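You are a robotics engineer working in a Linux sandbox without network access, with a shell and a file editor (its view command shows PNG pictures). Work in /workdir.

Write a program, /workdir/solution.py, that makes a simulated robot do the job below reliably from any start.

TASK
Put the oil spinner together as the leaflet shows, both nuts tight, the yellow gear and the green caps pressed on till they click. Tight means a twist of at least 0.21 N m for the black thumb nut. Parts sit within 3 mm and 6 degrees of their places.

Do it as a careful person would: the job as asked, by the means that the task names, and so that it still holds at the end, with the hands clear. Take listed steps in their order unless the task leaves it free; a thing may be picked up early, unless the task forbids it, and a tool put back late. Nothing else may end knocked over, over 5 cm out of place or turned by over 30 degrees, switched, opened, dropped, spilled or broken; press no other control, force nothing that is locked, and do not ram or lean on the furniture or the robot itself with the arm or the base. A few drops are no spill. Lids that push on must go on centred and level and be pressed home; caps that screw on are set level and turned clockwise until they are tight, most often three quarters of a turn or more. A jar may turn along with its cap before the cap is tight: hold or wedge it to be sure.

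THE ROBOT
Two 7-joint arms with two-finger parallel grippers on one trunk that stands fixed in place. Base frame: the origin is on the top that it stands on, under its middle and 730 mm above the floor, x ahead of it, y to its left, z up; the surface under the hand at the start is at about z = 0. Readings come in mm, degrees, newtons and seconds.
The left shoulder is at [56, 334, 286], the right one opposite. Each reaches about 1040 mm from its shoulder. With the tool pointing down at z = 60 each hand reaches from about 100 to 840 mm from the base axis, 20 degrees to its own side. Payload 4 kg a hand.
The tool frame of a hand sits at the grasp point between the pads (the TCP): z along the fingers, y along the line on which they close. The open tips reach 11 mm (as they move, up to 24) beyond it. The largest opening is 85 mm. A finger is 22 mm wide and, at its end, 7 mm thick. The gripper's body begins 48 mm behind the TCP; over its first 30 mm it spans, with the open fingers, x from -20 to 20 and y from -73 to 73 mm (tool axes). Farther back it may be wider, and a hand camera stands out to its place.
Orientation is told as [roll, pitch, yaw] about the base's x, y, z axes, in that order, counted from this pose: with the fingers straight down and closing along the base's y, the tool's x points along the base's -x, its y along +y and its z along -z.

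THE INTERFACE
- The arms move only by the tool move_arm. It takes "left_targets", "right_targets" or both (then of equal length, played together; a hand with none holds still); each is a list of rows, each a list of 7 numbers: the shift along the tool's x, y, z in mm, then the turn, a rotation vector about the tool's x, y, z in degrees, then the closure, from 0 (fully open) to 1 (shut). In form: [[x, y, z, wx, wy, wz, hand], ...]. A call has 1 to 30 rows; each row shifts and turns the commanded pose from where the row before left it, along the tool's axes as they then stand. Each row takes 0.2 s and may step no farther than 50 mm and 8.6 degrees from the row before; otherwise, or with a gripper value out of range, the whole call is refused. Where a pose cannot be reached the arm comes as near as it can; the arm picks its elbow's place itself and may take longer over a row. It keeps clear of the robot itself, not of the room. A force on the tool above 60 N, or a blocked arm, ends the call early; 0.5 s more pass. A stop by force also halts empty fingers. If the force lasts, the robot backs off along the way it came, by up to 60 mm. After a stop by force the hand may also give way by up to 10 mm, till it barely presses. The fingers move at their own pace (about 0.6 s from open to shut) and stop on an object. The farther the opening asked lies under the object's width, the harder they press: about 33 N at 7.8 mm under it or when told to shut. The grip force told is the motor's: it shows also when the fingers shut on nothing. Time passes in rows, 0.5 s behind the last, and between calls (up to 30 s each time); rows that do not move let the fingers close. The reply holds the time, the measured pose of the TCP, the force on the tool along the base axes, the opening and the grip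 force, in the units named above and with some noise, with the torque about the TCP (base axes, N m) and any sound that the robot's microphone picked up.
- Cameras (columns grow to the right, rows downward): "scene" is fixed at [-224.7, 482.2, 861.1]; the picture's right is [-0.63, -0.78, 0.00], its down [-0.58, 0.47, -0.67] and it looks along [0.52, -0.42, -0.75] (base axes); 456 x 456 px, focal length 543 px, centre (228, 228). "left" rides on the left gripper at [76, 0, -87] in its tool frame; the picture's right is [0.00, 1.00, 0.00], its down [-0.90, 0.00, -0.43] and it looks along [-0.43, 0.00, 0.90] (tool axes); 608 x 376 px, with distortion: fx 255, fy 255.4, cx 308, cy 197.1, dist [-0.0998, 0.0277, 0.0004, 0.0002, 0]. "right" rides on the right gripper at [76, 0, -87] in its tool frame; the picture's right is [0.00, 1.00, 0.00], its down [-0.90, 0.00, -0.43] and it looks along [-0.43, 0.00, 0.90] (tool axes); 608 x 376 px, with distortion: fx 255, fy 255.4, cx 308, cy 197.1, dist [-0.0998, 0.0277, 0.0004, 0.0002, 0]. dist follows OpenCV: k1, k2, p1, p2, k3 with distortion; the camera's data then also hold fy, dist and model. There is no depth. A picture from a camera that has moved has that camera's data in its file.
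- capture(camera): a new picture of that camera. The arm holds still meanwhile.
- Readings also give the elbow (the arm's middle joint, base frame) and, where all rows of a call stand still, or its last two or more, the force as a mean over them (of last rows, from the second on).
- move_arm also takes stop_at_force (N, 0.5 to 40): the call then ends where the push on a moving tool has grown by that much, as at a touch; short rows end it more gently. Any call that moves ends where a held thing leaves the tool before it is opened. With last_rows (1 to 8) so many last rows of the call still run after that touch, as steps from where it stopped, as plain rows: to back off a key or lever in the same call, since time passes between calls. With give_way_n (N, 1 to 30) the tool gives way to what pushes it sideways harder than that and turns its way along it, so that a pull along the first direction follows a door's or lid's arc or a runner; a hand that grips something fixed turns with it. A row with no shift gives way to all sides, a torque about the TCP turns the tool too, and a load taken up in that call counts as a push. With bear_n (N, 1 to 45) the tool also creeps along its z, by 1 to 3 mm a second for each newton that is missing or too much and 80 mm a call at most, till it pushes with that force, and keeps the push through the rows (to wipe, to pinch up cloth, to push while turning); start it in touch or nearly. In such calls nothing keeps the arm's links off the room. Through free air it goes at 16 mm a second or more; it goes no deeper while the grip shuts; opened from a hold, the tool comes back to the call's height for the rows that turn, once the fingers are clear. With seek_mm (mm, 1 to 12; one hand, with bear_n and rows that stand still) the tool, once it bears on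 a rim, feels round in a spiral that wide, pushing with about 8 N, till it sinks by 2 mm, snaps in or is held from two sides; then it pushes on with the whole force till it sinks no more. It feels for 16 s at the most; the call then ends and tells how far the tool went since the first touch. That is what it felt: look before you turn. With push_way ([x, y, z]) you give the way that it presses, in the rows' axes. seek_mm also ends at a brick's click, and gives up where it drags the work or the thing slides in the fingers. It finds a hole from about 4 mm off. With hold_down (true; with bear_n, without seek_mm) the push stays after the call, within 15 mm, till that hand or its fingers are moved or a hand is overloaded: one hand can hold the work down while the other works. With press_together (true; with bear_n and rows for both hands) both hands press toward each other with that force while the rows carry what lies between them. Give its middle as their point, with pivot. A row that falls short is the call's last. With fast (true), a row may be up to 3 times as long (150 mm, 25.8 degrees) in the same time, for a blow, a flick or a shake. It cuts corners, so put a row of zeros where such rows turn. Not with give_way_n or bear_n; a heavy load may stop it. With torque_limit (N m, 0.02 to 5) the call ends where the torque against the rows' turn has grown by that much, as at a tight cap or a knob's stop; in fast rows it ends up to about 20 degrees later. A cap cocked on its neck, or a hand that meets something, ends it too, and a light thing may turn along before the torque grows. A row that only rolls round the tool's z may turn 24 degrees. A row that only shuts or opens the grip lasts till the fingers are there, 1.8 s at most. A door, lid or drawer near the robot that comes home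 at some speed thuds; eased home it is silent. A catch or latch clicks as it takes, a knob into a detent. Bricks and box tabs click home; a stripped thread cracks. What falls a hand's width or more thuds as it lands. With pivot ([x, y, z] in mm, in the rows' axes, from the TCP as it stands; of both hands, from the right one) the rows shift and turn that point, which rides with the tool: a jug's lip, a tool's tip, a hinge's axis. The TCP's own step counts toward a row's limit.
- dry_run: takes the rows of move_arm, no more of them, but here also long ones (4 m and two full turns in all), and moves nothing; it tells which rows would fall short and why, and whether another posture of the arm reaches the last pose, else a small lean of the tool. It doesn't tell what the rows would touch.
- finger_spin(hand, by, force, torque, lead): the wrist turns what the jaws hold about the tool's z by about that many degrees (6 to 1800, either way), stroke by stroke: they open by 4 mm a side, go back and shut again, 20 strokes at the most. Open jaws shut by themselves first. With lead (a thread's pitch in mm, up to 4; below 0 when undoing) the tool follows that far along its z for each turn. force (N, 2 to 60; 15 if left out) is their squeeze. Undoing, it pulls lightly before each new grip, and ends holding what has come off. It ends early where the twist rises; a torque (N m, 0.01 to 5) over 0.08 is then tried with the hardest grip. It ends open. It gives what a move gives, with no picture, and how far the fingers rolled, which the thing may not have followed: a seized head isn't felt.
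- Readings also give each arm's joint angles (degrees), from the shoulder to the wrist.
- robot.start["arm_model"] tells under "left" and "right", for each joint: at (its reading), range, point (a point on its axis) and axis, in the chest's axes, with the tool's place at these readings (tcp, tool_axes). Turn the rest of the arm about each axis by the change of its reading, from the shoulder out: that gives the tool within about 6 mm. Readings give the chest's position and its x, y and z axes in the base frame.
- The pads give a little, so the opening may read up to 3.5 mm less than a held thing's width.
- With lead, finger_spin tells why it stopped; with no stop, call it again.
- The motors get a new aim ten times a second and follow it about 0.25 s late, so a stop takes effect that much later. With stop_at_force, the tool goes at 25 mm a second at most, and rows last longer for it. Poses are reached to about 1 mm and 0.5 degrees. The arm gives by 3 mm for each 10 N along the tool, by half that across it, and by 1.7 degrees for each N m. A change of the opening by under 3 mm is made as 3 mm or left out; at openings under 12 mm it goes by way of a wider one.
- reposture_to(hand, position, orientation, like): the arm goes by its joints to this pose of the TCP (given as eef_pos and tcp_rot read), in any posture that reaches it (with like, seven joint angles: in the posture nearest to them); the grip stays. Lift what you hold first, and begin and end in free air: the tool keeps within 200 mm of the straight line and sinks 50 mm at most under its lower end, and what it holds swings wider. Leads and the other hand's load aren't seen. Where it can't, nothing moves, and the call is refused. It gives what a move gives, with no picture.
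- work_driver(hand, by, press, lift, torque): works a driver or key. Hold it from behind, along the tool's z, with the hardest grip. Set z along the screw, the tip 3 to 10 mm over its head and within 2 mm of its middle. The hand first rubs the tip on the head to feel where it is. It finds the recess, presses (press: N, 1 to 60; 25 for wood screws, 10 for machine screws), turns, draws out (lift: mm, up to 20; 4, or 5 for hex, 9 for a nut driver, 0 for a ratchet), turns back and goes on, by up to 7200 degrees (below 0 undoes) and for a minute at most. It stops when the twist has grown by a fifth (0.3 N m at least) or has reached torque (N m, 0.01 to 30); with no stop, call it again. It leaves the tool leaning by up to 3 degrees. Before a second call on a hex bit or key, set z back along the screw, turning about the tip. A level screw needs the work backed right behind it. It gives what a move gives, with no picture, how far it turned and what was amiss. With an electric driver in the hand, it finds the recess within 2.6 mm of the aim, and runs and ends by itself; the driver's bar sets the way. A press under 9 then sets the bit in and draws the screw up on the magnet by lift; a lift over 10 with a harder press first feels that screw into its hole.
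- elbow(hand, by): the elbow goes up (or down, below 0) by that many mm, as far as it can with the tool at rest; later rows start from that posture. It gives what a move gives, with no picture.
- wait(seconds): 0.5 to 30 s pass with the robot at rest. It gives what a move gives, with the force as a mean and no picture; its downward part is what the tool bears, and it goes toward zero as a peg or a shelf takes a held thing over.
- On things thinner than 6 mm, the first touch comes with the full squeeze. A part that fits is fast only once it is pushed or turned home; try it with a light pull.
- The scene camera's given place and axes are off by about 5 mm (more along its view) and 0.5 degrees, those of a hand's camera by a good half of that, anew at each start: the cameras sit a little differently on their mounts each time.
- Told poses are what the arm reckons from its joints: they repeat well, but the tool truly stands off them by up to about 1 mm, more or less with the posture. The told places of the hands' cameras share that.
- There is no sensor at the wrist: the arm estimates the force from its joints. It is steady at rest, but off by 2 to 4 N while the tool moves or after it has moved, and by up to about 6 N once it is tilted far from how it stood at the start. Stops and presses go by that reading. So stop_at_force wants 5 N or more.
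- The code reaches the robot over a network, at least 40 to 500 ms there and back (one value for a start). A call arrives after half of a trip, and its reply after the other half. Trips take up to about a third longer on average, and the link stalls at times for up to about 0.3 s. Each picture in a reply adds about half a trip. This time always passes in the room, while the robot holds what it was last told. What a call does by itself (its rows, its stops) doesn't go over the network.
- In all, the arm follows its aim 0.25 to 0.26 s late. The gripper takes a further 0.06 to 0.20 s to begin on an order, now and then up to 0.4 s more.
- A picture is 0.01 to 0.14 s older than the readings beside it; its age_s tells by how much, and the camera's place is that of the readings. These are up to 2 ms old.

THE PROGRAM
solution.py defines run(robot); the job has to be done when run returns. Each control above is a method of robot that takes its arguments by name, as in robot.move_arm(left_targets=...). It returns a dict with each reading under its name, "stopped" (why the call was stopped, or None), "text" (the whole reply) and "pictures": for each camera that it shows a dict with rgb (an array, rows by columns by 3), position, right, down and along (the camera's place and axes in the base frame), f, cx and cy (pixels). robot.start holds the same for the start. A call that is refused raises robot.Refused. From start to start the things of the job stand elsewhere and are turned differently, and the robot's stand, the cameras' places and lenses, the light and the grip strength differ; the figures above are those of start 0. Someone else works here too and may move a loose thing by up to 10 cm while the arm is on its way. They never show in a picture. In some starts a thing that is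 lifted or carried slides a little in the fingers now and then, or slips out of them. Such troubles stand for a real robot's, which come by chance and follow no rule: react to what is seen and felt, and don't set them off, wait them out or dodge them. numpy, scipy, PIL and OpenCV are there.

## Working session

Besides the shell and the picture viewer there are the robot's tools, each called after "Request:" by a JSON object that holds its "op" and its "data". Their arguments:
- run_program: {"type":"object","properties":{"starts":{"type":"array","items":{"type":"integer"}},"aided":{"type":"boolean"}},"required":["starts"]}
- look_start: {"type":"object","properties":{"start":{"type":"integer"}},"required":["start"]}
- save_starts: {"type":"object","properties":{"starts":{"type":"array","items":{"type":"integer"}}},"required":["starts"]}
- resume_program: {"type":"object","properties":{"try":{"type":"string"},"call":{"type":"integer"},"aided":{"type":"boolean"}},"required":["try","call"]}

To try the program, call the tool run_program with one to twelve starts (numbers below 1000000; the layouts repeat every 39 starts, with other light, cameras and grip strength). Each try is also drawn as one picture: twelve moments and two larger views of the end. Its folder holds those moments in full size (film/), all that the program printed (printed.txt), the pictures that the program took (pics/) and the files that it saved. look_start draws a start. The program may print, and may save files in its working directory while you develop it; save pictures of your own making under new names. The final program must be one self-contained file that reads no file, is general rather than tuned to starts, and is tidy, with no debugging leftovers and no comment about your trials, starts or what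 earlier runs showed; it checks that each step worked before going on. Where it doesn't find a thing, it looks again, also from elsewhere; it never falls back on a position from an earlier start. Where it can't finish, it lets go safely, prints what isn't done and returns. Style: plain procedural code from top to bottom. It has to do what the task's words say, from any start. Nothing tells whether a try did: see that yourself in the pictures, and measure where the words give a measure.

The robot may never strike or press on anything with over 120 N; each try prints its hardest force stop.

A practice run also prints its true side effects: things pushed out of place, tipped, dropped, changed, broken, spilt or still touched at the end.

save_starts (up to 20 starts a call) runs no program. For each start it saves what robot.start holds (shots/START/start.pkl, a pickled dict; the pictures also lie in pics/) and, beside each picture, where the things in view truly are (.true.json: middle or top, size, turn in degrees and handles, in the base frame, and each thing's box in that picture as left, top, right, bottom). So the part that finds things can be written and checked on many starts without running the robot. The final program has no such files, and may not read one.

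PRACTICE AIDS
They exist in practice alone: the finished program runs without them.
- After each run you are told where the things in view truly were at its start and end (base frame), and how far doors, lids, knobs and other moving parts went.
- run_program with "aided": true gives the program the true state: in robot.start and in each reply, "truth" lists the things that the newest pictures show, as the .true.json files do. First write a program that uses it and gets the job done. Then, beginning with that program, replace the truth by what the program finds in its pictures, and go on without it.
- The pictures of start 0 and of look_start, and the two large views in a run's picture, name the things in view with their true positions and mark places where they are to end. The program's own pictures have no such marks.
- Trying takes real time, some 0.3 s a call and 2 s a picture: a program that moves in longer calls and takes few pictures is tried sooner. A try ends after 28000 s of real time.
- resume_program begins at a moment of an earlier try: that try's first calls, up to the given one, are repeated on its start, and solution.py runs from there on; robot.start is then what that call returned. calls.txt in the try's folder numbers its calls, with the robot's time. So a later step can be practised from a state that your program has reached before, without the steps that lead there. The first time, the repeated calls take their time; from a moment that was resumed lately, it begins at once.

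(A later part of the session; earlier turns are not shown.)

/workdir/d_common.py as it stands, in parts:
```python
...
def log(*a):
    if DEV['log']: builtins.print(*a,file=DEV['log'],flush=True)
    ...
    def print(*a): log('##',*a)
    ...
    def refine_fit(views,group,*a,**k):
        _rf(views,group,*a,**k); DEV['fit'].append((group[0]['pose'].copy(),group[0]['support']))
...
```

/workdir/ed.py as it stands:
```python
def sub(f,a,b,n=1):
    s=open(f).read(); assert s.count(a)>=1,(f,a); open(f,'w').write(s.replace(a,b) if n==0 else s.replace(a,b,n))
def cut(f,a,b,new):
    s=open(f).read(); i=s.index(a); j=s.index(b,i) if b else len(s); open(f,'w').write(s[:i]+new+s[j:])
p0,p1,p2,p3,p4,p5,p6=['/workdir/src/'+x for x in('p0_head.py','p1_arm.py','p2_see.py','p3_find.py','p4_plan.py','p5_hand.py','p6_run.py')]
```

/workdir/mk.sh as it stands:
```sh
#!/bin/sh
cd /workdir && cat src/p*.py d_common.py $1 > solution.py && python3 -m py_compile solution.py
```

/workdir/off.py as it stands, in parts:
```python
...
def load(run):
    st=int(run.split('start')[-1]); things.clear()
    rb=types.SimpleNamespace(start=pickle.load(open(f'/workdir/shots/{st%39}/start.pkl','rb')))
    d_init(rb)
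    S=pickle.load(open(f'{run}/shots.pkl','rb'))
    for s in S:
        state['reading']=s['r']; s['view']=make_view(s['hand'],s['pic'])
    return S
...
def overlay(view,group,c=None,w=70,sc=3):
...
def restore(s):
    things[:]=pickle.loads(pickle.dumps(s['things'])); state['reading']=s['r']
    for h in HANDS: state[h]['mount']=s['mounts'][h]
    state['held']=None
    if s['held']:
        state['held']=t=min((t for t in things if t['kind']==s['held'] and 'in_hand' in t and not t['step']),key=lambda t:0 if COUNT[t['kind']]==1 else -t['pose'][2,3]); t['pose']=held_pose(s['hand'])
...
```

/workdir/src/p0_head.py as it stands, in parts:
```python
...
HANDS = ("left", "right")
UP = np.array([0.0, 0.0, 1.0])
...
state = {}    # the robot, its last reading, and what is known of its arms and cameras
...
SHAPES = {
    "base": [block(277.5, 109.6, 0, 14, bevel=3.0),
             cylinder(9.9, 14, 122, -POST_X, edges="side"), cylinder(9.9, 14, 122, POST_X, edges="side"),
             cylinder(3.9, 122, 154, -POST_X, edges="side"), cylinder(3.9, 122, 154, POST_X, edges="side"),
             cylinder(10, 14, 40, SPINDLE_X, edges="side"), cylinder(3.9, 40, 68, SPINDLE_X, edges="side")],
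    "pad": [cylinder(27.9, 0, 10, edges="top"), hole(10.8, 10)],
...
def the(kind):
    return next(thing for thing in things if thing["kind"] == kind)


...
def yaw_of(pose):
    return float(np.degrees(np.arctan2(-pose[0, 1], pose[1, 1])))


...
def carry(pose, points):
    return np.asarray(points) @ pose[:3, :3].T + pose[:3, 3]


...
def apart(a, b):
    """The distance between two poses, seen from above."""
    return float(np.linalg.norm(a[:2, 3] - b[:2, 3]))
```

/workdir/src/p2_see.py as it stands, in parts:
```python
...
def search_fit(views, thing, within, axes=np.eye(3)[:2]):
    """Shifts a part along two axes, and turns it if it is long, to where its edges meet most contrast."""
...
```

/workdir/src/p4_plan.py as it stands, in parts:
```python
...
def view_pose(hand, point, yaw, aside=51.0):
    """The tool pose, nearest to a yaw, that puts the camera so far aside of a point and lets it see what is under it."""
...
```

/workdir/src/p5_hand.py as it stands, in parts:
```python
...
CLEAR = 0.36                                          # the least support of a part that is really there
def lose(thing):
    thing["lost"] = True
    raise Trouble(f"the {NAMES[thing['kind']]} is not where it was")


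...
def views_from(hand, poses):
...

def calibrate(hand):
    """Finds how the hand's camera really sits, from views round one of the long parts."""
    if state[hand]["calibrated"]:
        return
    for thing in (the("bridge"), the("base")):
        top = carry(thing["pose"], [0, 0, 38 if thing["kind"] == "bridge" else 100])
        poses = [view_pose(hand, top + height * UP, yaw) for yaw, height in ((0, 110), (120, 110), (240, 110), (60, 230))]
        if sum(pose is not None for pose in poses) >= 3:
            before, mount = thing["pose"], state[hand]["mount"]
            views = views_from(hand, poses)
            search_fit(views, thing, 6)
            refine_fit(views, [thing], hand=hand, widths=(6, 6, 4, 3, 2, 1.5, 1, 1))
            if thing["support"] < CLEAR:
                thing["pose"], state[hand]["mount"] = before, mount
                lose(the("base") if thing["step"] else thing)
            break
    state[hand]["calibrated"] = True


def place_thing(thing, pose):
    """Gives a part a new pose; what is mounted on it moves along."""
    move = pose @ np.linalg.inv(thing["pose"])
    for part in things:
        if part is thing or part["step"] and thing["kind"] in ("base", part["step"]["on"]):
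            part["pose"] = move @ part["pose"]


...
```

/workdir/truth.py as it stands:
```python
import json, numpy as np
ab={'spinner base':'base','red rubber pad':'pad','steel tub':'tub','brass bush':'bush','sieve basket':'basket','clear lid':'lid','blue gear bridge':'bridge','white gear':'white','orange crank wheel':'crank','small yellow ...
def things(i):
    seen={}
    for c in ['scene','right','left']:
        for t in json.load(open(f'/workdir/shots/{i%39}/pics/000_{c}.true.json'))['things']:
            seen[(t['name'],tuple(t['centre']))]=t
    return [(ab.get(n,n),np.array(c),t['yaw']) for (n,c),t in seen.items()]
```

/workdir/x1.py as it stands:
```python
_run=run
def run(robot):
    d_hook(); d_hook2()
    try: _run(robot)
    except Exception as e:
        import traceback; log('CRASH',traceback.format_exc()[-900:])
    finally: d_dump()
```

```bash
cd /workdir && cat mont.py | head -30; cat > t5.py <<'P'
exec(open('off.py').read())
S=load('runs/022_start3')
for i in range(84,96): print(i,S[i]['tag'],S[i]['hand'],S[i]['n'],S[i]['r'][S[i]['hand']+'_eef_pos'],S[i]['r'][S[i]['hand']+'_tcp_rot'],S[i]['r'][S[i]['hand']+'_joint angles'],S[i]['pic'].get('age_s'))
restore(S[90])
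ims=[]
for i in range(86,92):
    v=S[i]['view']; b=the('bridge')
    ims.append(overlay(v,[the('bridge'),the('base')],c=np.array([304,188]),w=190,sc=1.3 if 0 else 1))
cv2.imwrite('v/a.png',cv2.resize(np.vstack([np.hstack(ims[:3]),np.hstack(ims[3:])]),None,fx=1.3,fy=1.3))
P
python3 t5.py
```

```text
import pickle,sys,cv2,numpy as np
def mont(ims,cols,path='v/a.png',sc=1):
    h=max(i.shape[0] for i in ims); w=max(i.shape[1] for i in ims)
    ims=[np.pad(i,((0,h-i.shape[0]),(0,w-i.shape[1]),(0,0))) for i in ims]
    while len(ims)%cols: ims.append(np.zeros_like(ims[0]))
    a=np.vstack([np.hstack(ims[i:i+cols]) for i in range(0,len(ims),cols)])
    if sc!=1: a=cv2.resize(a,None,fx=sc,fy=sc,interpolation=cv2.INTER_CUBIC if sc>1 else cv2.INTER_AREA)
    cv2.imwrite(path,a)
def lab(im,s):
    im=np.ascontiguousarray(im); cv2.putText(im,str(s),(3,14),0,0.5,(0,255,255),1); return im
84 views_from left 582 [284.7, 144.1, 215.4] [0.1, 0.2, -178.9] [55.7, 4.2, 17.5, 121.0, -1.5, 54.7, -38.4] 0.033
85 views_from left 587 [334.5, 145.2, 214.8] [0.2, 0.0, 1.2] [35.4, 9.7, 1.8, 114.4, -0.2, 56.1, 145.3] 0.015
86 views_from right 593 [334.7, 193.9, 270.7] [-0.2, 0.1, -0.1] [55.1, 42.8, -17.5, 51.8, 11.8, 87.1, 111.1] 0.028
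87 views_from right 599 [295.4, 215.6, 269.5] [0.0, 0.2, 119.9] [77.7, 42.9, 26.8, 52.5, -17.7, 88.1, -116.9] 0.021
88 views_from right 603 [295.6, 172.7, 270.6] [0.0, 0.0, -120.1] [64.3, 35.6, -1.0, 63.2, 0.6, 81.3, -5.2] 0.041
89 views_from right 607 [331.0, 181.7, 390.5] [0.1, 0.0, -30.1] [57.3, 42.9, -18.2, 29.0, 13.0, 109.0, 83.4] 0.026
90 views_from right 611 [332.6, 195.9, 215.2] [0.0, 0.2, 0.8] [56.9, 43.7, -12.2, 59.5, 8.4, 77.8, 113.2] 0.021
91 views_from right 617 [283.7, 194.7, 214.8] [0.2, 0.0, -178.9] [77.1, 40.3, 20.5, 66.6, -13.4, 75.5, -56.7] 0.039
92 take right 620 [161.3, 134.3, 79.7] [-0.1, -0.2, -105.3] [77.1, 38.1, -0.5, 98.3, 0.3, 43.8, -3.1] 0.048
93 take right 633 [162.5, 131.0, 58.9] [-0.1, 0.6, -105.1] [76.6, 39.6, -0.9, 100.6, 0.8, 39.2, -3.1] 0.04
94 bring_over right 635 [310.2, 198.7, 201.2] [-0.1, -0.5, -103.5] [64.4, 42.6, -0.3, 63.1, 0.2, 74.8, 11.8] 0.038
95 views_from right 648 [282.8, 196.5, 215.4] [-0.4, 0.2, -178.3] [74.8, 39.6, 15.6, 66.9, -10.2, 74.3, -58.3] 0.049
```

View /workdir/v/a.png

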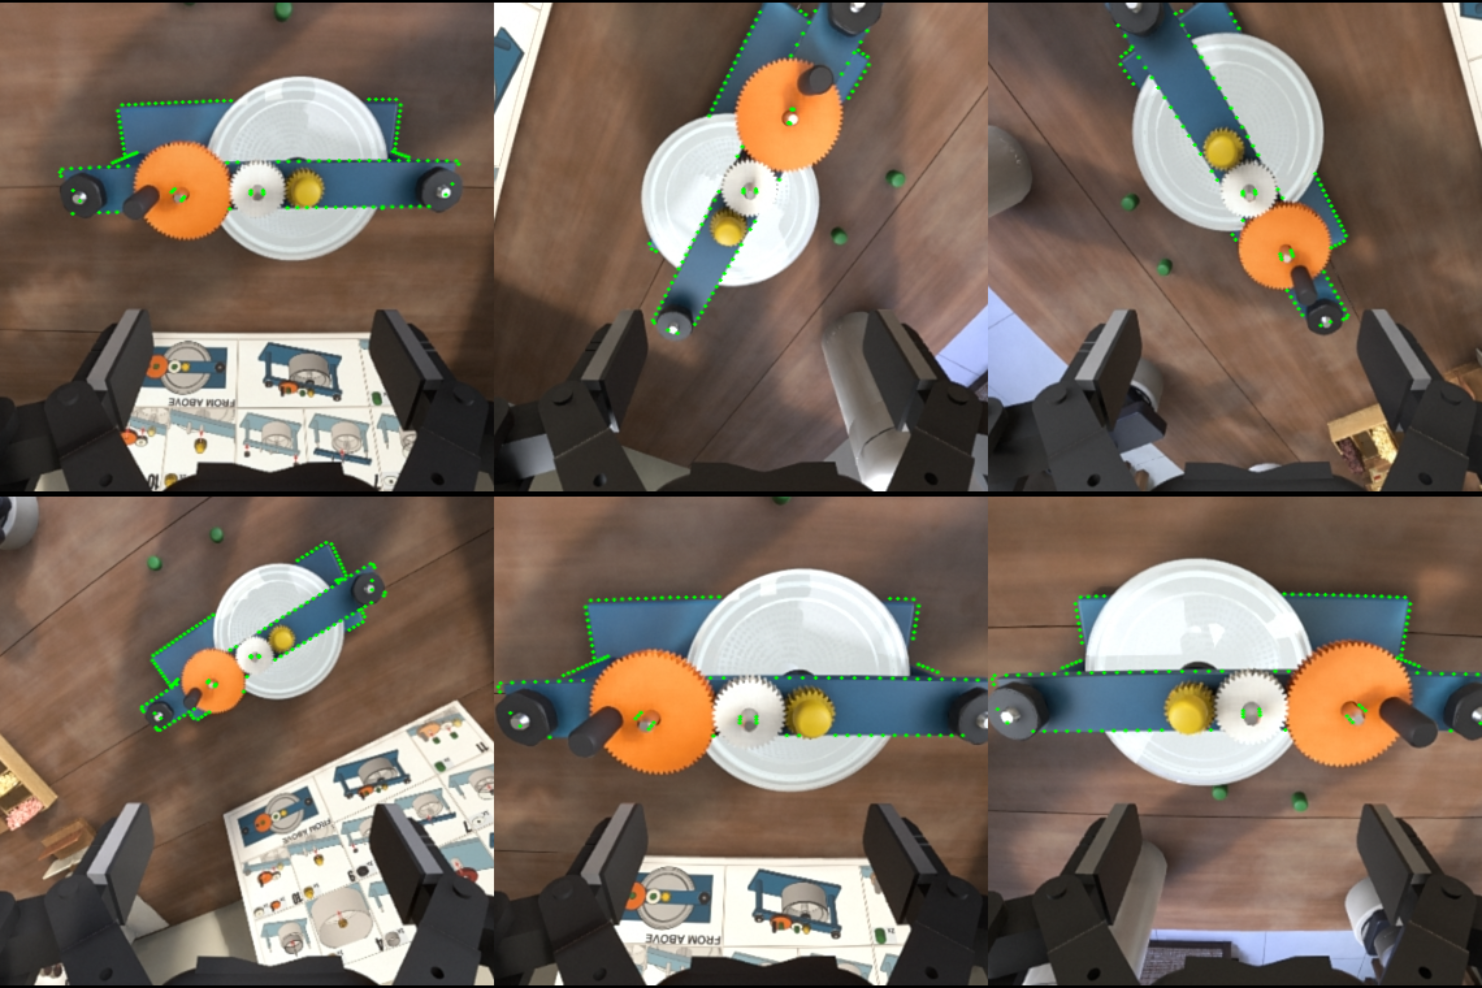

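```bash
cd /workdir && cat > t5.py <<'P'
exec(open('off.py').read())
S=load('runs/022_start3')
V=[S[i]['view'] for i in range(86,90)]
for init in ([0]*6,[0,0,4,0,0,0],[0,0,-4,0,0,0],[3,0,0,0,0,0],[-3,0,0,0,0,0],[0,3,0,0,0,0],[0,-3,0,0,0,0]):
  for grp in (['bridge'],['bridge','base'],['bridge','base','lid','crank','white']):
    restore(S[86]); state['right']['mount']=np.array(init,float)
    g=[the(k) for k in grp]
    search_fit(V,g[0],6)
    refine_fit(V,g,hand='right',widths=(6,6,4,3,2,1.5,1,1))
    print(init,len(grp),state['right']['mount'],[(t['pose'][:3,3].round(1).tolist(),round(yaw_of(t['pose']),2),round(t['support'],2)) for t in g[:2]])
P
python3 t5.py
```

```text
[0, 0, 0, 0, 0, 0] 1 [-2.41  1.09 -2.19 -0.04 -0.16 -0.02] [([309.7, 193.9, 122.0], -88.9, 0.63)]
[0, 0, 0, 0, 0, 0] 2 [-3.24  0.76 -6.8  -0.25  0.01  0.09] [([309.8, 194.2, 122.0], -88.98, 0.65), ([310.3, 195.5, -0.0], -89.2, 0.67)]
[0, 0, 0, 0, 0, 0] 5 [-3.68  0.61 -6.52 -0.24  0.07  0.09] [([309.8, 194.3, 122.0], -88.96, 0.65), ([310.3, 195.4, -0.0], -89.19, 0.67)]
[0, 0, 4, 0, 0, 0] 1 [-2.39  1.09 -2.26 -0.04 -0.16 -0.02] [([309.7, 193.8, 122.0], -88.9, 0.63)]
[0, 0, 4, 0, 0, 0] 2 [-3.24  0.79 -6.79 -0.24  0.01  0.09] [([309.8, 194.2, 122.0], -88.98, 0.65), ([310.3, 195.5, -0.0], -89.19, 0.67)]
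[0, 0, 4, 0, 0, 0] 5 [-3.67  0.62 -6.53 -0.24  0.07  0.09] [([309.8, 194.3, 122.0], -88.96, 0.65), ([310.3, 195.4, -0.0], -89.18, 0.66)]
[0, 0, -4, 0, 0, 0] 1 [-2.41  1.09 -2.2  -0.04 -0.16 -0.02] [([309.6, 193.9, 122.0], -88.9, 0.63)]
[0, 0, -4, 0, 0, 0] 2 [-3.24  0.76 -6.81 -0.25  0.01  0.09] [([309.8, 194.2, 122.0], -88.98, 0.65), ([310.3, 195.5, -0.0], -89.19, 0.67)]
[0, 0, -4, 0, 0, 0] 5 [-3.68  0.62 -6.52 -0.23  0.07  0.09] [([309.8, 194.3, 122.0], -88.96, 0.65), ([310.3, 195.4, -0.0], -89.19, 0.66)]
[3, 0, 0, 0, 0, 0] 1 [-2.42  1.09 -2.17 -0.04 -0.16 -0.01] [([309.7, 193.9, 122.0], -88.9, 0.63)]
[3, 0, 0, 0, 0, 0] 2 [-3.24  0.78 -6.81 -0.25  0.01  0.09] [([309.8, 194.2, 122.0], -88.98, 0.65), ([310.3, 195.5, -0.0], -89.19, 0.67)]
[3, 0, 0, 0, 0, 0] 5 [-3.67  0.6  -6.53 -0.24  0.07  0.09] [([309.8, 194.2, 122.0], -88.96, 0.65), ([310.3, 195.4, -0.0], -89.19, 0.66)]
[-3, 0, 0, 0, 0, 0] 1 [-2.41  1.1  -2.18 -0.04 -0.16 -0.02] [([309.6, 193.9, 122.0], -88.9, 0.63)]
[-3, 0, 0, 0, 0, 0] 2 [-3.18  1.57 -6.27 -0.11 -0.    0.07] [([309.7, 193.8, 122.0], -88.96, 0.64), ([310.3, 195.5, -0.0], -89.16, 0.67)]
[-3, 0, 0, 0, 0, 0] 5 [-3.69  0.61 -6.53 -0.24  0.07  0.09] [([309.8, 194.3, 122.0], -88.96, 0.65), ([310.3, 195.4, -0.0], -89.19, 0.67)]
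[0, 3, 0, 0, 0, 0] 1 [-2.4   1.06 -2.19 -0.04 -0.16 -0.02] [([309.6, 193.8, 122.0], -88.9, 0.63)]
[0, 3, 0, 0, 0, 0] 2 [-3.25  0.77 -6.79 -0.25  0.01  0.09] [([309.8, 194.2, 122.0], -88.99, 0.65), ([310.3, 195.5, -0.0], -89.19, 0.67)]
[0, 3, 0, 0, 0, 0] 5 [-3.68  0.59 -6.54 -0.24  0.07  0.09] [([309.8, 194.2, 122.0], -88.97, 0.65), ([310.3, 195.4, -0.0], -89.19, 0.67)]
[0, -3, 0, 0, 0, 0] 1 [-2.41  1.05 -2.22 -0.05 -0.16 -0.02] [([309.7, 193.9, 122.0], -88.9, 0.63)]
[0, -3, 0, 0, 0, 0] 2 [-3.18  1.57 -6.22 -0.11 -0.    0.07] [([309.7, 193.8, 122.0], -88.96, 0.64), ([310.3, 195.5, -0.0], -89.16, 0.67)]
[0, -3, 0, 0, 0, 0] 5 [-3.68  0.6  -6.53 -0.24  0.07  0.09] [([309.8, 194.3, 122.0], -88.97, 0.65), ([310.3, 195.4, -0.0], -89.18, 0.66)]
```

```bash
cd /workdir && cat > t5.py <<'P'
exec(open('off.py').read())
import time
for run in sys.argv[1:]:
  S=load('runs/'+run)
  for i in range(1,len(S)):
    for h in HANDS:
      if not S[i-1]['mounts'][h].any() and S[i]['mounts'][h].any():
        V=[S[j]['view'] for j in range(i-4,i) if S[j]['hand']==h]
        print(run,h,i,'used',S[i]['mounts'][h])
        for mode in ('bridge','long','big','all'):
          for z0 in (0,):
            restore(S[i-1]); state[h]['mount']=np.array([0,0,z0,0,0,0.]); t0=time.time()
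            b=the('bridge')
            ks=dict(bridge=[],long=['base'],big=['base','lid','crank','pad','white','tub','basket'],all=list(SHAPES))[mode]
            g=[b]+[t for t in things if t is not b and t['kind'] in ks and apart(t['pose'],b['pose'])<260]
            for t in g:
                if not t['step']: search_fit(V,t,6)
            refine_fit(V,g,hand=h,widths=(6,6,4,3,2,1.5,1,1))
            print('   ',mode,state[h]['mount'],[(t['kind'],round(t['support'],2)) for t in g][:5],'%.1fs'%(time.time()-t0))
P
python3 t5.py 022_start0 022_start1 022_start3
```

```text
022_start0 right 18 used [-0.51  3.45 -4.49  0.42 -0.07 -0.01]
    bridge [-0.51  3.45 -4.49  0.42 -0.07 -0.01] [('bridge', 0.81)] 0.2s
    long [-0.53  3.47 -4.57  0.43 -0.06 -0.01] [('bridge', 0.81), ('base', 0.62)] 0.4s
    big [-0.53  3.47 -4.57  0.43 -0.06 -0.01] [('bridge', 0.81), ('base', 0.62)] 0.4s
    all [-0.54  3.46 -4.55  0.43 -0.05 -0.01] [('bridge', 0.81), ('base', 0.62), ('bush', 0.72), ('yellow', 0.68), ('nut', 0.72)] 0.7s
022_start0 left 24 used [ 2.18 -1.03  1.12  0.35 -0.15 -0.12]
    bridge [ 2.18 -1.03  1.12  0.35 -0.15 -0.12] [('bridge', 0.74)] 0.2s
    long [ 1.65 -0.76  1.25  0.42 -0.05 -0.04] [('bridge', 0.74), ('base', 0.54)] 0.4s
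    big [ 1.56 -0.84  1.17  0.39 -0.03 -0.03] [('bridge', 0.73), ('base', 0.54), ('lid', 0.73), ('pad', 0.71)] 0.5s
    all [ 1.6  -0.9   1.18  0.37 -0.04 -0.03] [('bridge', 0.74), ('base', 0.54), ('lid', 0.73), ('pad', 0.71), ('bush', 0.69)] 0.9s
022_start1 right 20 used [-1.99  2.05  1.25  0.03 -0.08  0.02]
    bridge [-2.36  0.37  2.53 -0.18 -0.01  0.06] [('bridge', 0.78)] 0.2s
    long [-2.24  1.47  1.82 -0.04 -0.03  0.03] [('bridge', 0.78), ('base', 0.67)] 0.4s
    big [-2.17  1.54  1.81 -0.02 -0.04  0.03] [('bridge', 0.78), ('base', 0.67), ('basket', 0.8)] 0.4s
    all [-2.18  1.27  1.85 -0.07 -0.04  0.03] [('bridge', 0.78), ('base', 0.67), ('basket', 0.8), ('nut', 0.68), ('nut', 0.69)] 0.8s
022_start1 left 31 used [-1.66 -1.45  1.38 -0.23  0.13  0.1 ]
    bridge [-1.66 -1.45  1.38 -0.23  0.13  0.1 ] [('bridge', 0.8)] 0.2s
    long [-1.59 -1.63  1.31 -0.28  0.11  0.08] [('bridge', 0.8), ('base', 0.6)] 0.4s
    big [-1.27 -1.46  1.29 -0.25  0.04  0.04] [('bridge', 0.8), ('base', 0.6), ('basket', 0.79), ('pad', 0.78)] 0.5s
    all [-1.35 -1.46  1.31 -0.25  0.06  0.04] [('bridge', 0.8), ('base', 0.6), ('basket', 0.79), ('pad', 0.78), ('nut', 0.7)] 0.8s
022_start3 left 23 used [-2.28  1.45  4.48  0.   -0.23 -0.03]
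    bridge [-2.28  1.45  4.48  0.   -0.23 -0.03] [('bridge', 0.79)] 0.2s
    long [-2.24  1.53  4.41  0.01 -0.25 -0.01] [('bridge', 0.79), ('base', 0.61)] 0.4s
    big [-2.24  1.53  4.41  0.01 -0.25 -0.01] [('bridge', 0.79), ('base', 0.61)] 0.4s
    all [-2.3   1.58  4.42  0.02 -0.24 -0.  ] [('bridge', 0.79), ('base', 0.61), ('yellow', 0.66), ('nut', 0.77), ('cap', 0.67)] 0.6s
022_start3 right 90 used [-2.41  1.09 -2.19 -0.04 -0.16 -0.02]
    bridge [-2.42  1.09 -2.22 -0.04 -0.16 -0.01] [('bridge', 0.63)] 0.1s
    long [-3.21  0.77 -6.76 -0.25  0.01  0.09] [('bridge', 0.65), ('base', 0.67)] 0.3s
    big [-3.68  0.6  -6.54 -0.24  0.07  0.09] [('bridge', 0.65), ('base', 0.66), ('lid', 0.86), ('basket', 0.0), ('tub', 0.82)] 0.8s
    all [-3.68  0.58 -6.49 -0.24  0.07  0.09] [('bridge', 0.65), ('base', 0.67), ('lid', 0.86), ('basket', 0.0), ('tub', 0.83)] 1.2s
```

```bash
cd /workdir && python3 - <<'P'
from ed import *
cut(p5,'def calibrate','def place_thing','''def calibrate(hand):
    """Finds how the hand's camera really sits, from views round one of the long parts and those near it."""
    if state[hand]["calibrated"]:
        return
    for thing in (the("bridge"), the("base")):
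        top = carry(thing["pose"], [0, 0, 38 if thing["kind"] == "bridge" else 100])
        poses = [view_pose(hand, top + height * UP, yaw) for yaw, height in ((0, 110), (120, 110), (240, 110), (60, 230))]
        if sum(pose is not None for pose in poses) >= 3:
            views = views_from(hand, poses)
            group = [part for part in things if not part["lost"] and apart(part["pose"], thing["pose"]) < 260]
            before, mount = [part["pose"] for part in group], state[hand]["mount"]
            for part in group:
                if not part["step"]:
                    search_fit(views, part, 6)
            refine_fit(views, group, hand=hand, widths=(6, 6, 4, 3, 2, 1.5, 1, 1))
            for part, pose in zip(group, before):
                part["pose"] = pose
            if thing["support"] < CLEAR:
                state[hand]["mount"] = mount
                lose(the("base") if thing["step"] else thing)
            break
    state[hand]["calibrated"] = True


''')
P
cat > rep.py <<'P'
import sys,re,glob
# short report of runs
for d in sorted(sum((glob.glob('/workdir/runs/'+a+'*') for a in sys.argv[1:]),[])):
    try: L=open(d+'/log.txt').read().split('\n')
    except Exception: continue
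    print('=====',d.split('/')[-1]); kind=''; tb=None; takes=[]
    for i,l in enumerate(L):
        if l.startswith('== STEP'): kind=l.split()[-1]
        if l.startswith('TAKE'):
            w=l.split(); takes.append(w[1][:3]+':'+w[2][0]+w[4].split('.')[0]+('/t'+w[6] if w[6]!='0' else ''))
        if l.startswith(('##','CRASH')): print('  ',i,l[:170])
        if l.startswith('LOCATE'):
            m=re.match(r'LOCATE (\w+) ([\d.]+) \[(.*?), (.*?), (.*?)\] (\S+) \[(.*)\]',l)
            tr=re.findall(r'-?[\d.]+',m[7]); e=((float(m[3])-float(tr[0]))**2+(float(m[4])-float(tr[1]))**2)**.5 if tr else -1
            if float(m[2])<0.45 or e>7 or takes: print('  ',i,l[:130])
        if 'true-believed' in l: tb=[float(x) for x in re.search(r'\[(.*)\]',l)[1].split()]; tl=l.split()[-1]; tk=l.split()[1]
        if 'seen-believed' in l:
            u=[float(x) for x in re.search(r'used \[(.*)\]',l)[1].split()]; sup=max([float(x) for x in re.findall(r'\(([\d.]+),',l)] or [0])
            if any(u) or sup<0.45 or tb and (max(map(abs,tb))>2.5 or float(tl)>4 and tk not in('x',) and '/t' not in takes[-1]): print('  ',i,'hold',takes[-1],'true',tb,tb and tl,'used',u,'sup',sup)
            tb=None
        if 'INSPECT' in l and min(float(x) for x in re.findall(r'([\d.]+)\)',l))<0.52: print('  ',i,l.strip())
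        if 'slide_on/put_on' in l or 'make_fast' in l or 'thud' in l or 'follow' in l and 'stopped' in l: print('  ',i,kind,re.sub(r'F \[.*?\] ','',l)[:170])
        if 'HOME' in l:
            sup=max(float(x) for x in re.findall(r'\(([\d.]+),',l)); col=float(re.search(r'col (\S+)',l)[1])
            if sup<0.45 or 'False' in l or col<0.4: print('  ',i,l.strip()[:190])
    print('  ',' '.join(takes))
P
python3 rep.py 022_start0 022_start1; ./mk.sh x1.py
```

```text
===== 022_start0
   40 hold tub:l0 true [0.0, 1.4, 2.6] 1 used [0.0, 0.0, 0.0] sup 0.52
   84 lid 324 t542 slide_on/put_on r [312.1, 48.6, 127.4] op 31.4 31.2 z=91.6 ['the right tool went since the first touch: [0.6, -4.3, -3.4]']
   154 INSPECT left [([313.3, 26.1], -88.47, 0.51), ([313.4, 25.8], -88.46, 0.6)]
   164 INSPECT left [([312.9, 25.7], -88.59, 0.47), ([313.4, 25.4], -88.46, 0.58)]
   194 ## The oil spinner is together.
   bri:r3 pad:l0 tub:l0 bus:l0 bas:l0 lid:r1 bri:r1 nut:r0 nut:r0 yel:r2 whi:r0 cra:l1 cap:l5 cap:r3
===== 022_start1
   34 hold tub:l1 true [2.6, -1.2, 1.8] 1 used [0.0, 0.0, 0.0] sup 0.57
   39 tub 200 t386 slide_on/put_on l [329.6, 272.6, 98.3] op 2.9 28.6 z=25.8 ['the left tool went since the first touch: [-0.7, 3.6, -17.1]', 'stopped in row 2 (left hand): it sank
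   78 lid 310 t578 slide_on/put_on l [286.1, 218.9, 127.6] op 31.3 31.4 z=91.1 ['the left tool went since the first touch: [1.4, 3.0, -4.2]']
   89 hold bri:l0 true [1.1, -0.1, 2.8] 0 used [0.0, 0.0, 0.0] sup 0.71
   92 bridge 343 t638 slide_on/put_on l [286.5, 189.0, 149.7] op 32.0 29.5 z=124.6 ['the left tool went since the first touch: [0.2, 2.2, -0.5]', 'stopped in row 2 (left hand): it san
   106 nut 380 t698 slide_on/put_on l [276.6, 308.0, 168.2] op 27.7 27.0 z=139.8 ['the left tool went since the first touch: [-1.4, -0.2, -13.4]', 'stopped in row 2 (left hand): it 
   122 nut 423 t952 slide_on/put_on l [294.0, 67.4, 170.3] op 27.7 32.1 z=141.7 ['the left tool went since the first touch: [-1.6, 1.2, -12.3]', 'stopped in row 2 (left hand): it sa
   138 yellow 463 t1182 slide_on/put_on l [283.5, 215.6, 163.8] op 21.6 32.4 z=135.9 ['the left tool went since the first touch: [-2.4, -1.2, -13.9]', 'stopped in row 2 (left hand): it
   166 HOME crank True 134.0 [(0.71, [0.4, -0.1, 0.5]), (0.71, [0.2, -0.1, 0.6]), (0.4, [0.3, -0.1, 9.9])] col 0.39 [([291.0, 137.0], 134.0, -87.0, 0)]
   193 ## The oil spinner is together.
   pad:r0 tub:l1 bus:l1 bas:l0 lid:l0 bri:l0 nut:l2 nut:l1 yel:l0 whi:l0 cra:l0 cap:l3 cap:l1
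```

Request:
{"op": "run_program", "data": {"starts": [3,5,6,7,8,9], "aided": true}}

```text
start 3: the program ran to its end; ended at 1492 s after 735 calls; force stops 0; side effects: none; picture: runs/023_start3/film.png
truly, at the start (base frame, mm): spinner base middle [309.0, 195.0, 77.0], turned -89.0 degrees; red rubber pad middle [167.0, -165.0, 5.0], turned -90.0 degrees; steel tub middle [233.0, 522.0, 37.0], turned -87.0 degrees; brass bush middle [109.0, 16.0, 5.0], turned 54.0 degrees; sieve basket middle [418.0, 503.0, 50.0], turned -124.0 degrees; clear lid middle [499.0, -101.0, 13.0], turned 168.0 degrees; blue gear bridge middle [420.0, 212.0, 19.0], turned -90.0 degrees; white gear middle [203.0, -13.0, 6.0], turned 74.0 degrees; orange crank wheel middle [314.0, -31.0, 23.0], turned -178.0 degrees; small yellow gear middle [451.0, 40.0, 12.0], turned -44.0 degrees; black thumb nut middle [193.0, 401.0, 8.0], turned 116.0 degrees; black thumb nut middle [486.0, 363.0, 8.0], turned 24.0 degrees; green axle cap middle [175.0, 216.0, 9.0], turned 175.0 degrees; green axle cap middle [161.0, 131.0, 9.0], turned -15.0 degrees; leaflet middle [634.0, 210.0, 133.0], turned -90.0 degrees
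truly, at the end (base frame, mm): spinner base middle [309.0, 195.0, 77.0], turned -89.0 degrees; steel tub middle [308.0, 223.0, 61.0], turned -175.0 degrees; sieve basket middle [309.0, 224.0, 100.0], turned 176.0 degrees; clear lid middle [309.0, 224.0, 105.0], turned 177.0 degrees; blue gear bridge middle [309.0, 194.0, 141.0], turned -89.0 degrees; white gear middle [309.0, 193.0, 140.0], turned 40.0 degrees; orange crank wheel middle [311.0, 143.0, 157.0], turned -88.0 degrees; small yellow gear middle [309.0, 224.0, 147.0], turned -88.0 degrees; black thumb nut middle [311.0, 74.0, 142.0], turned 13.0 degrees; black thumb nut middle [307.0, 316.0, 142.0], turned -171.0 degrees; green axle cap middle [310.0, 143.0, 156.0], turned -119.0 degrees; green axle cap middle [309.0, 193.0, 156.0], turned -14.0 degrees

start 5: the program ran to its end; ended at 2974 s after 1512 calls; force stops 0; side effects: none; picture: runs/023_start5/film.png
truly, at the start (base frame, mm): spinner base middle [298.0, 309.0, 77.0], turned -84.0 degrees; red rubber pad middle [21.0, 182.0, 5.0], turned -81.0 degrees; steel tub middle [171.0, 597.0, 37.0], turned 103.0 degrees; brass bush middle [194.0, -2.0, 5.0], turned 176.0 degrees; sieve basket middle [338.0, 573.0, 50.0], turned -179.0 degrees; clear lid middle [490.0, 31.0, 13.0], turned -4.0 degrees; blue gear bridge middle [405.0, 311.0, 19.0], turned -90.0 degrees; white gear middle [160.0, 241.0, 6.0], turned -141.0 degrees; orange crank wheel middle [229.0, -88.0, 23.0], turned -81.0 degrees; small yellow gear middle [251.0, 8.0, 12.0], turned -124.0 degrees; black thumb nut middle [152.0, 371.0, 8.0], turned 162.0 degrees; black thumb nut middle [460.0, 339.0, 8.0], turned 58.0 degrees; green axle cap middle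 [178.0, 460.0, 9.0], turned -133.0 degrees; green axle cap middle [382.0, 125.0, 9.0], turned 173.0 degrees; leaflet middle [609.0, 369.0, 133.0], turned -89.0 degrees; short brown divider middle [432.0, -180.0, 27.0], turned -90.0 degrees
truly, at the end (base frame, mm): spinner base middle [298.0, 309.0, 77.0], turned -84.0 degrees; steel tub middle [295.0, 337.0, 61.0], turned 76.0 degrees; sieve basket middle [295.0, 337.0, 100.0], turned 143.0 degrees; clear lid middle [295.0, 337.0, 105.0], turned 31.0 degrees; blue gear bridge middle [299.0, 308.0, 141.0], turned -84.0 degrees; white gear middle [299.0, 306.0, 140.0], turned -60.0 degrees; orange crank wheel middle [304.0, 257.0, 157.0], turned -84.0 degrees; small yellow gear middle [295.0, 337.0, 147.0], turned -154.0 degrees; black thumb nut middle [285.0, 429.0, 142.0], turned 109.0 degrees; black thumb nut middle [310.0, 188.0, 142.0], turned -147.0 degrees; green axle cap middle [287.0, 304.0, 154.0], turned -1.0 degrees; green axle cap middle [382.0, 125.0, 9.0], turned 173.0 degrees

start 6: the program ran to its end; ended at 1834 s after 932 calls; force stops 0; side effects: none; picture: runs/023_start6/film.png
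truly, at the start (base frame, mm): spinner base middle [216.0, -23.0, 77.0], turned 176.0 degrees; red rubber pad middle [130.0, -149.0, 5.0], turned 76.0 degrees; steel tub middle [252.0, 310.0, 37.0], turned -14.0 degrees; brass bush middle [224.0, -125.0, 5.0], turned -68.0 degrees; sieve basket middle [490.0, 206.0, 50.0], turned 92.0 degrees; clear lid middle [418.0, -339.0, 13.0], turned -81.0 degrees; blue gear bridge middle [418.0, -28.0, 19.0], turned -88.0 degrees; white gear middle [160.0, -437.0, 6.0], turned 115.0 degrees; orange crank wheel middle [235.0, -350.0, 23.0], turned -122.0 degrees; small yellow gear middle [303.0, -195.0, 12.0], turned 2.0 degrees; black thumb nut middle [217.0, 127.0, 8.0], turned 119.0 degrees; black thumb nut middle [483.0, 19.0, 8.0], turned 11.0 degrees; green axle cap middle [402.0, 213.0, 9.0], turned -124.0 degrees; green axle cap middle [353.0, -160.0, 9.0], turned -71.0 degrees; leaflet middle [634.0, -90.0, 133.0], turned -90.0 degrees
truly, at the end (base frame, mm): spinner base middle [216.0, -23.0, 77.0], turned 176.0 degrees; steel tub middle [245.0, -26.0, 61.0], turned -33.0 degrees; sieve basket middle [245.0, -26.0, 100.0], turned -35.0 degrees; clear lid middle [245.0, -25.0, 105.0], turned -24.0 degrees; blue gear bridge middle [216.0, -23.0, 141.0], turned 176.0 degrees; white gear middle [215.0, -23.0, 140.0], turned -170.0 degrees; orange crank wheel middle [164.0, -20.0, 157.0], turned -175.0 degrees; small yellow gear middle [245.0, -26.0, 147.0], turned -15.0 degrees; black thumb nut middle [95.0, -15.0, 142.0], turned 179.0 degrees; black thumb nut middle [337.0, -32.0, 142.0], turned -9.0 degrees; green axle cap middle [155.0, -12.0, 154.0], turned 114.0 degrees; green axle cap middle [215.0, -23.0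, 156.0], turned -54.0 degrees

start 7: the program ran to its end; ended at 1045 s after 476 calls; force stops 0; side effects: none; picture: runs/023_start7/film.png
truly, at the start (base frame, mm): spinner base middle [189.0, 177.0, 77.0], turned -169.0 degrees; red rubber pad middle [127.0, 40.0, 5.0], turned 18.0 degrees; steel tub middle [197.0, 382.0, 37.0], turned 86.0 degrees; brass bush middle [123.0, -85.0, 5.0], turned 23.0 degrees; sieve basket middle [409.0, 475.0, 50.0], turned -86.0 degrees; clear lid middle [384.0, -105.0, 13.0], turned -177.0 degrees; blue gear bridge middle [430.0, 241.0, 19.0], turned -93.0 degrees; white gear middle [362.0, 34.0, 6.0], turned -139.0 degrees; orange crank wheel middle [250.0, -144.0, 23.0], turned 167.0 degrees; small yellow gear middle [367.0, 310.0, 12.0], turned 7.0 degrees; black thumb nut middle [260.0, 612.0, 8.0], turned -80.0 degrees; black thumb nut middle [489.0, 354.0, 8.0], turned 150.0 degrees; green axle cap middle [488.0, 156.0, 9.0], turned -30.0 degrees; green axle cap middle [481.0, 255.0, 9.0], turned -143.0 degrees; leaflet middle [630.0, 209.0, 133.0], turned -90.0 degrees
truly, at the end (base frame, mm): spinner base middle [189.0, 177.0, 77.0], turned -169.0 degrees; steel tub middle [218.0, 182.0, 61.0], turned 97.0 degrees; sieve basket middle [217.0, 182.0, 100.0], turned -151.0 degrees; clear lid middle [218.0, 182.0, 105.0], turned -165.0 degrees; blue gear bridge middle [188.0, 177.0, 141.0], turned -169.0 degrees; white gear middle [362.0, 34.0, 6.0], turned -139.0 degrees; orange crank wheel middle [250.0, -144.0, 23.0], turned 167.0 degrees; small yellow gear middle [367.0, 310.0, 12.0], turned 7.0 degrees; black thumb nut middle [260.0, 612.0, 8.0], turned -80.0 degrees; black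 thumb nut middle [308.0, 200.0, 142.0], turned -63.0 degrees; green axle cap middle [488.0, 156.0, 9.0], turned -30.0 degrees; green axle cap middle [481.0, 255.0, 9.0], turned -143.0 degrees

start 8: the program ran to its end; ended at 1469 s after 725 calls; force stops 0; side effects: none; picture: runs/023_start8/film.png
truly, at the start (base frame, mm): spinner base middle [263.0, 102.0, 77.0], turned 65.0 degrees; red rubber pad middle [68.0, -136.0, 5.0], turned 23.0 degrees; steel tub middle [279.0, 419.0, 37.0], turned -171.0 degrees; brass bush middle [483.0, -31.0, 5.0], turned 150.0 degrees; sieve basket middle [476.0, 429.0, 50.0], turned -133.0 degrees; clear lid middle [529.0, -206.0, 13.0], turned 2.0 degrees; blue gear bridge middle [405.0, 111.0, 19.0], turned -90.0 degrees; white gear middle [457.0, 124.0, 6.0], turned -21.0 degrees; orange crank wheel middle [340.0, -189.0, 23.0], turned 50.0 degrees; small yellow gear middle [256.0, -223.0, 12.0], turned 125.0 degrees; black thumb nut middle [342.0, 292.0, 8.0], turned 96.0 degrees; black thumb nut middle [456.0, 287.0, 8.0], turned 64.0 degrees; green axle cap middle [479.0, 177.0, 9.0], turned 143.0 degrees; green axle cap middle [455.0, -92.0, 9.0], turned -112.0 degrees; leaflet middle [634.0, 110.0, 133.0], turned -90.0 degrees; short brown divider middle [432.0, -380.0, 27.0], turned -90.0 degrees
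truly, at the end (base frame, mm): spinner base middle [263.0, 102.0, 77.0], turned 65.0 degrees; steel tub middle [251.0, 77.0, 61.0], turned 55.0 degrees; sieve basket middle [250.0, 76.0, 100.0], turned 151.0 degrees; clear lid middle [251.0, 77.0, 105.0], turned 44.0 degrees; blue gear bridge middle [262.0, 103.0, 141.0], turned 65.0 degrees; white gear middle [263.0, 104.0, 140.0], turned 13.0 degrees; orange crank wheel middle [284.0, 148.0, 157.0], turned 64.0 degrees; small yellow gear middle [250.0, 76.0, 147.0], turned -100.0 degrees; black thumb nut middle [315.0, 212.0, 142.0], turned 14.0 degrees; black thumb nut middle [211.0, -7.0, 142.0], turned -76.0 degrees; green axle cap middle [284.0, 149.0, 156.0], turned -171.0 degrees; green axle cap middle [263.0, 104.0, 156.0], turned -168.0 degrees

start 9: the program ran to its end; ended at 1433 s after 659 calls; force stops 0; side effects: none; picture: runs/023_start9/film.png
truly, at the start (base frame, mm): spinner base middle [284.0, 586.0, 77.0], turned -84.0 degrees; red rubber pad middle [135.0, 644.0, 5.0], turned -26.0 degrees; steel tub middle [114.0, 895.0, 37.0], turned 10.0 degrees; brass bush middle [234.0, 332.0, 5.0], turned -180.0 degrees; sieve basket middle [339.0, 971.0, 50.0], turned 62.0 degrees; clear lid middle [408.0, 331.0, 13.0], turned -96.0 degrees; blue gear bridge middle [397.0, 590.0, 19.0], turned -94.0 degrees; white gear middle [498.0, 555.0, 6.0], turned -99.0 degrees; orange crank wheel middle [81.0, 442.0, 23.0], turned 178.0 degrees; small yellow gear middle [200.0, 291.0, 12.0], turned -169.0 degrees; black thumb nut middle [468.0, 653.0, 8.0], turned 59.0 degrees; black thumb nut middle [285.0, 826.0, 8.0], turned -13.0 degrees; green axle cap middle [219.0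, 773.0, 9.0], turned 108.0 degrees; green axle cap middle [478.0, 472.0, 9.0], turned -179.0 degrees; pink fried cracker middle [346.0, 120.0, 38.0], turned -90.0 degrees; yellow fried cracker middle [290.0, 120.0, 38.0], turned -90.0 degrees
truly, at the end (base frame, mm): spinner base middle [284.0, 586.0, 77.0], turned -84.0 degrees; steel tub middle [281.0, 615.0, 61.0], turned -14.0 degrees; sieve basket middle [281.0, 615.0, 100.0], turned 50.0 degrees; clear lid middle [282.0, 616.0, 105.0], turned -45.0 degrees; blue gear bridge middle [285.0, 587.0, 141.0], turned -84.0 degrees; white gear middle [285.0, 586.0, 140.0], turned 173.0 degrees; orange crank wheel middle [290.0, 537.0, 157.0], turned -84.0 degrees; small yellow gear middle [281.0, 615.0, 147.0], turned -112.0 degrees; black thumb nut middle [297.0, 466.0, 142.0], turned -103.0 degrees; black thumb nut middle [272.0, 706.0, 142.0], turned -27.0 degrees; green axle cap middle [290.0, 536.0, 156.0], turned 103.0 degrees; green axle cap middle [285.0, 586.0, 156.0], turned 103.0 degrees
```

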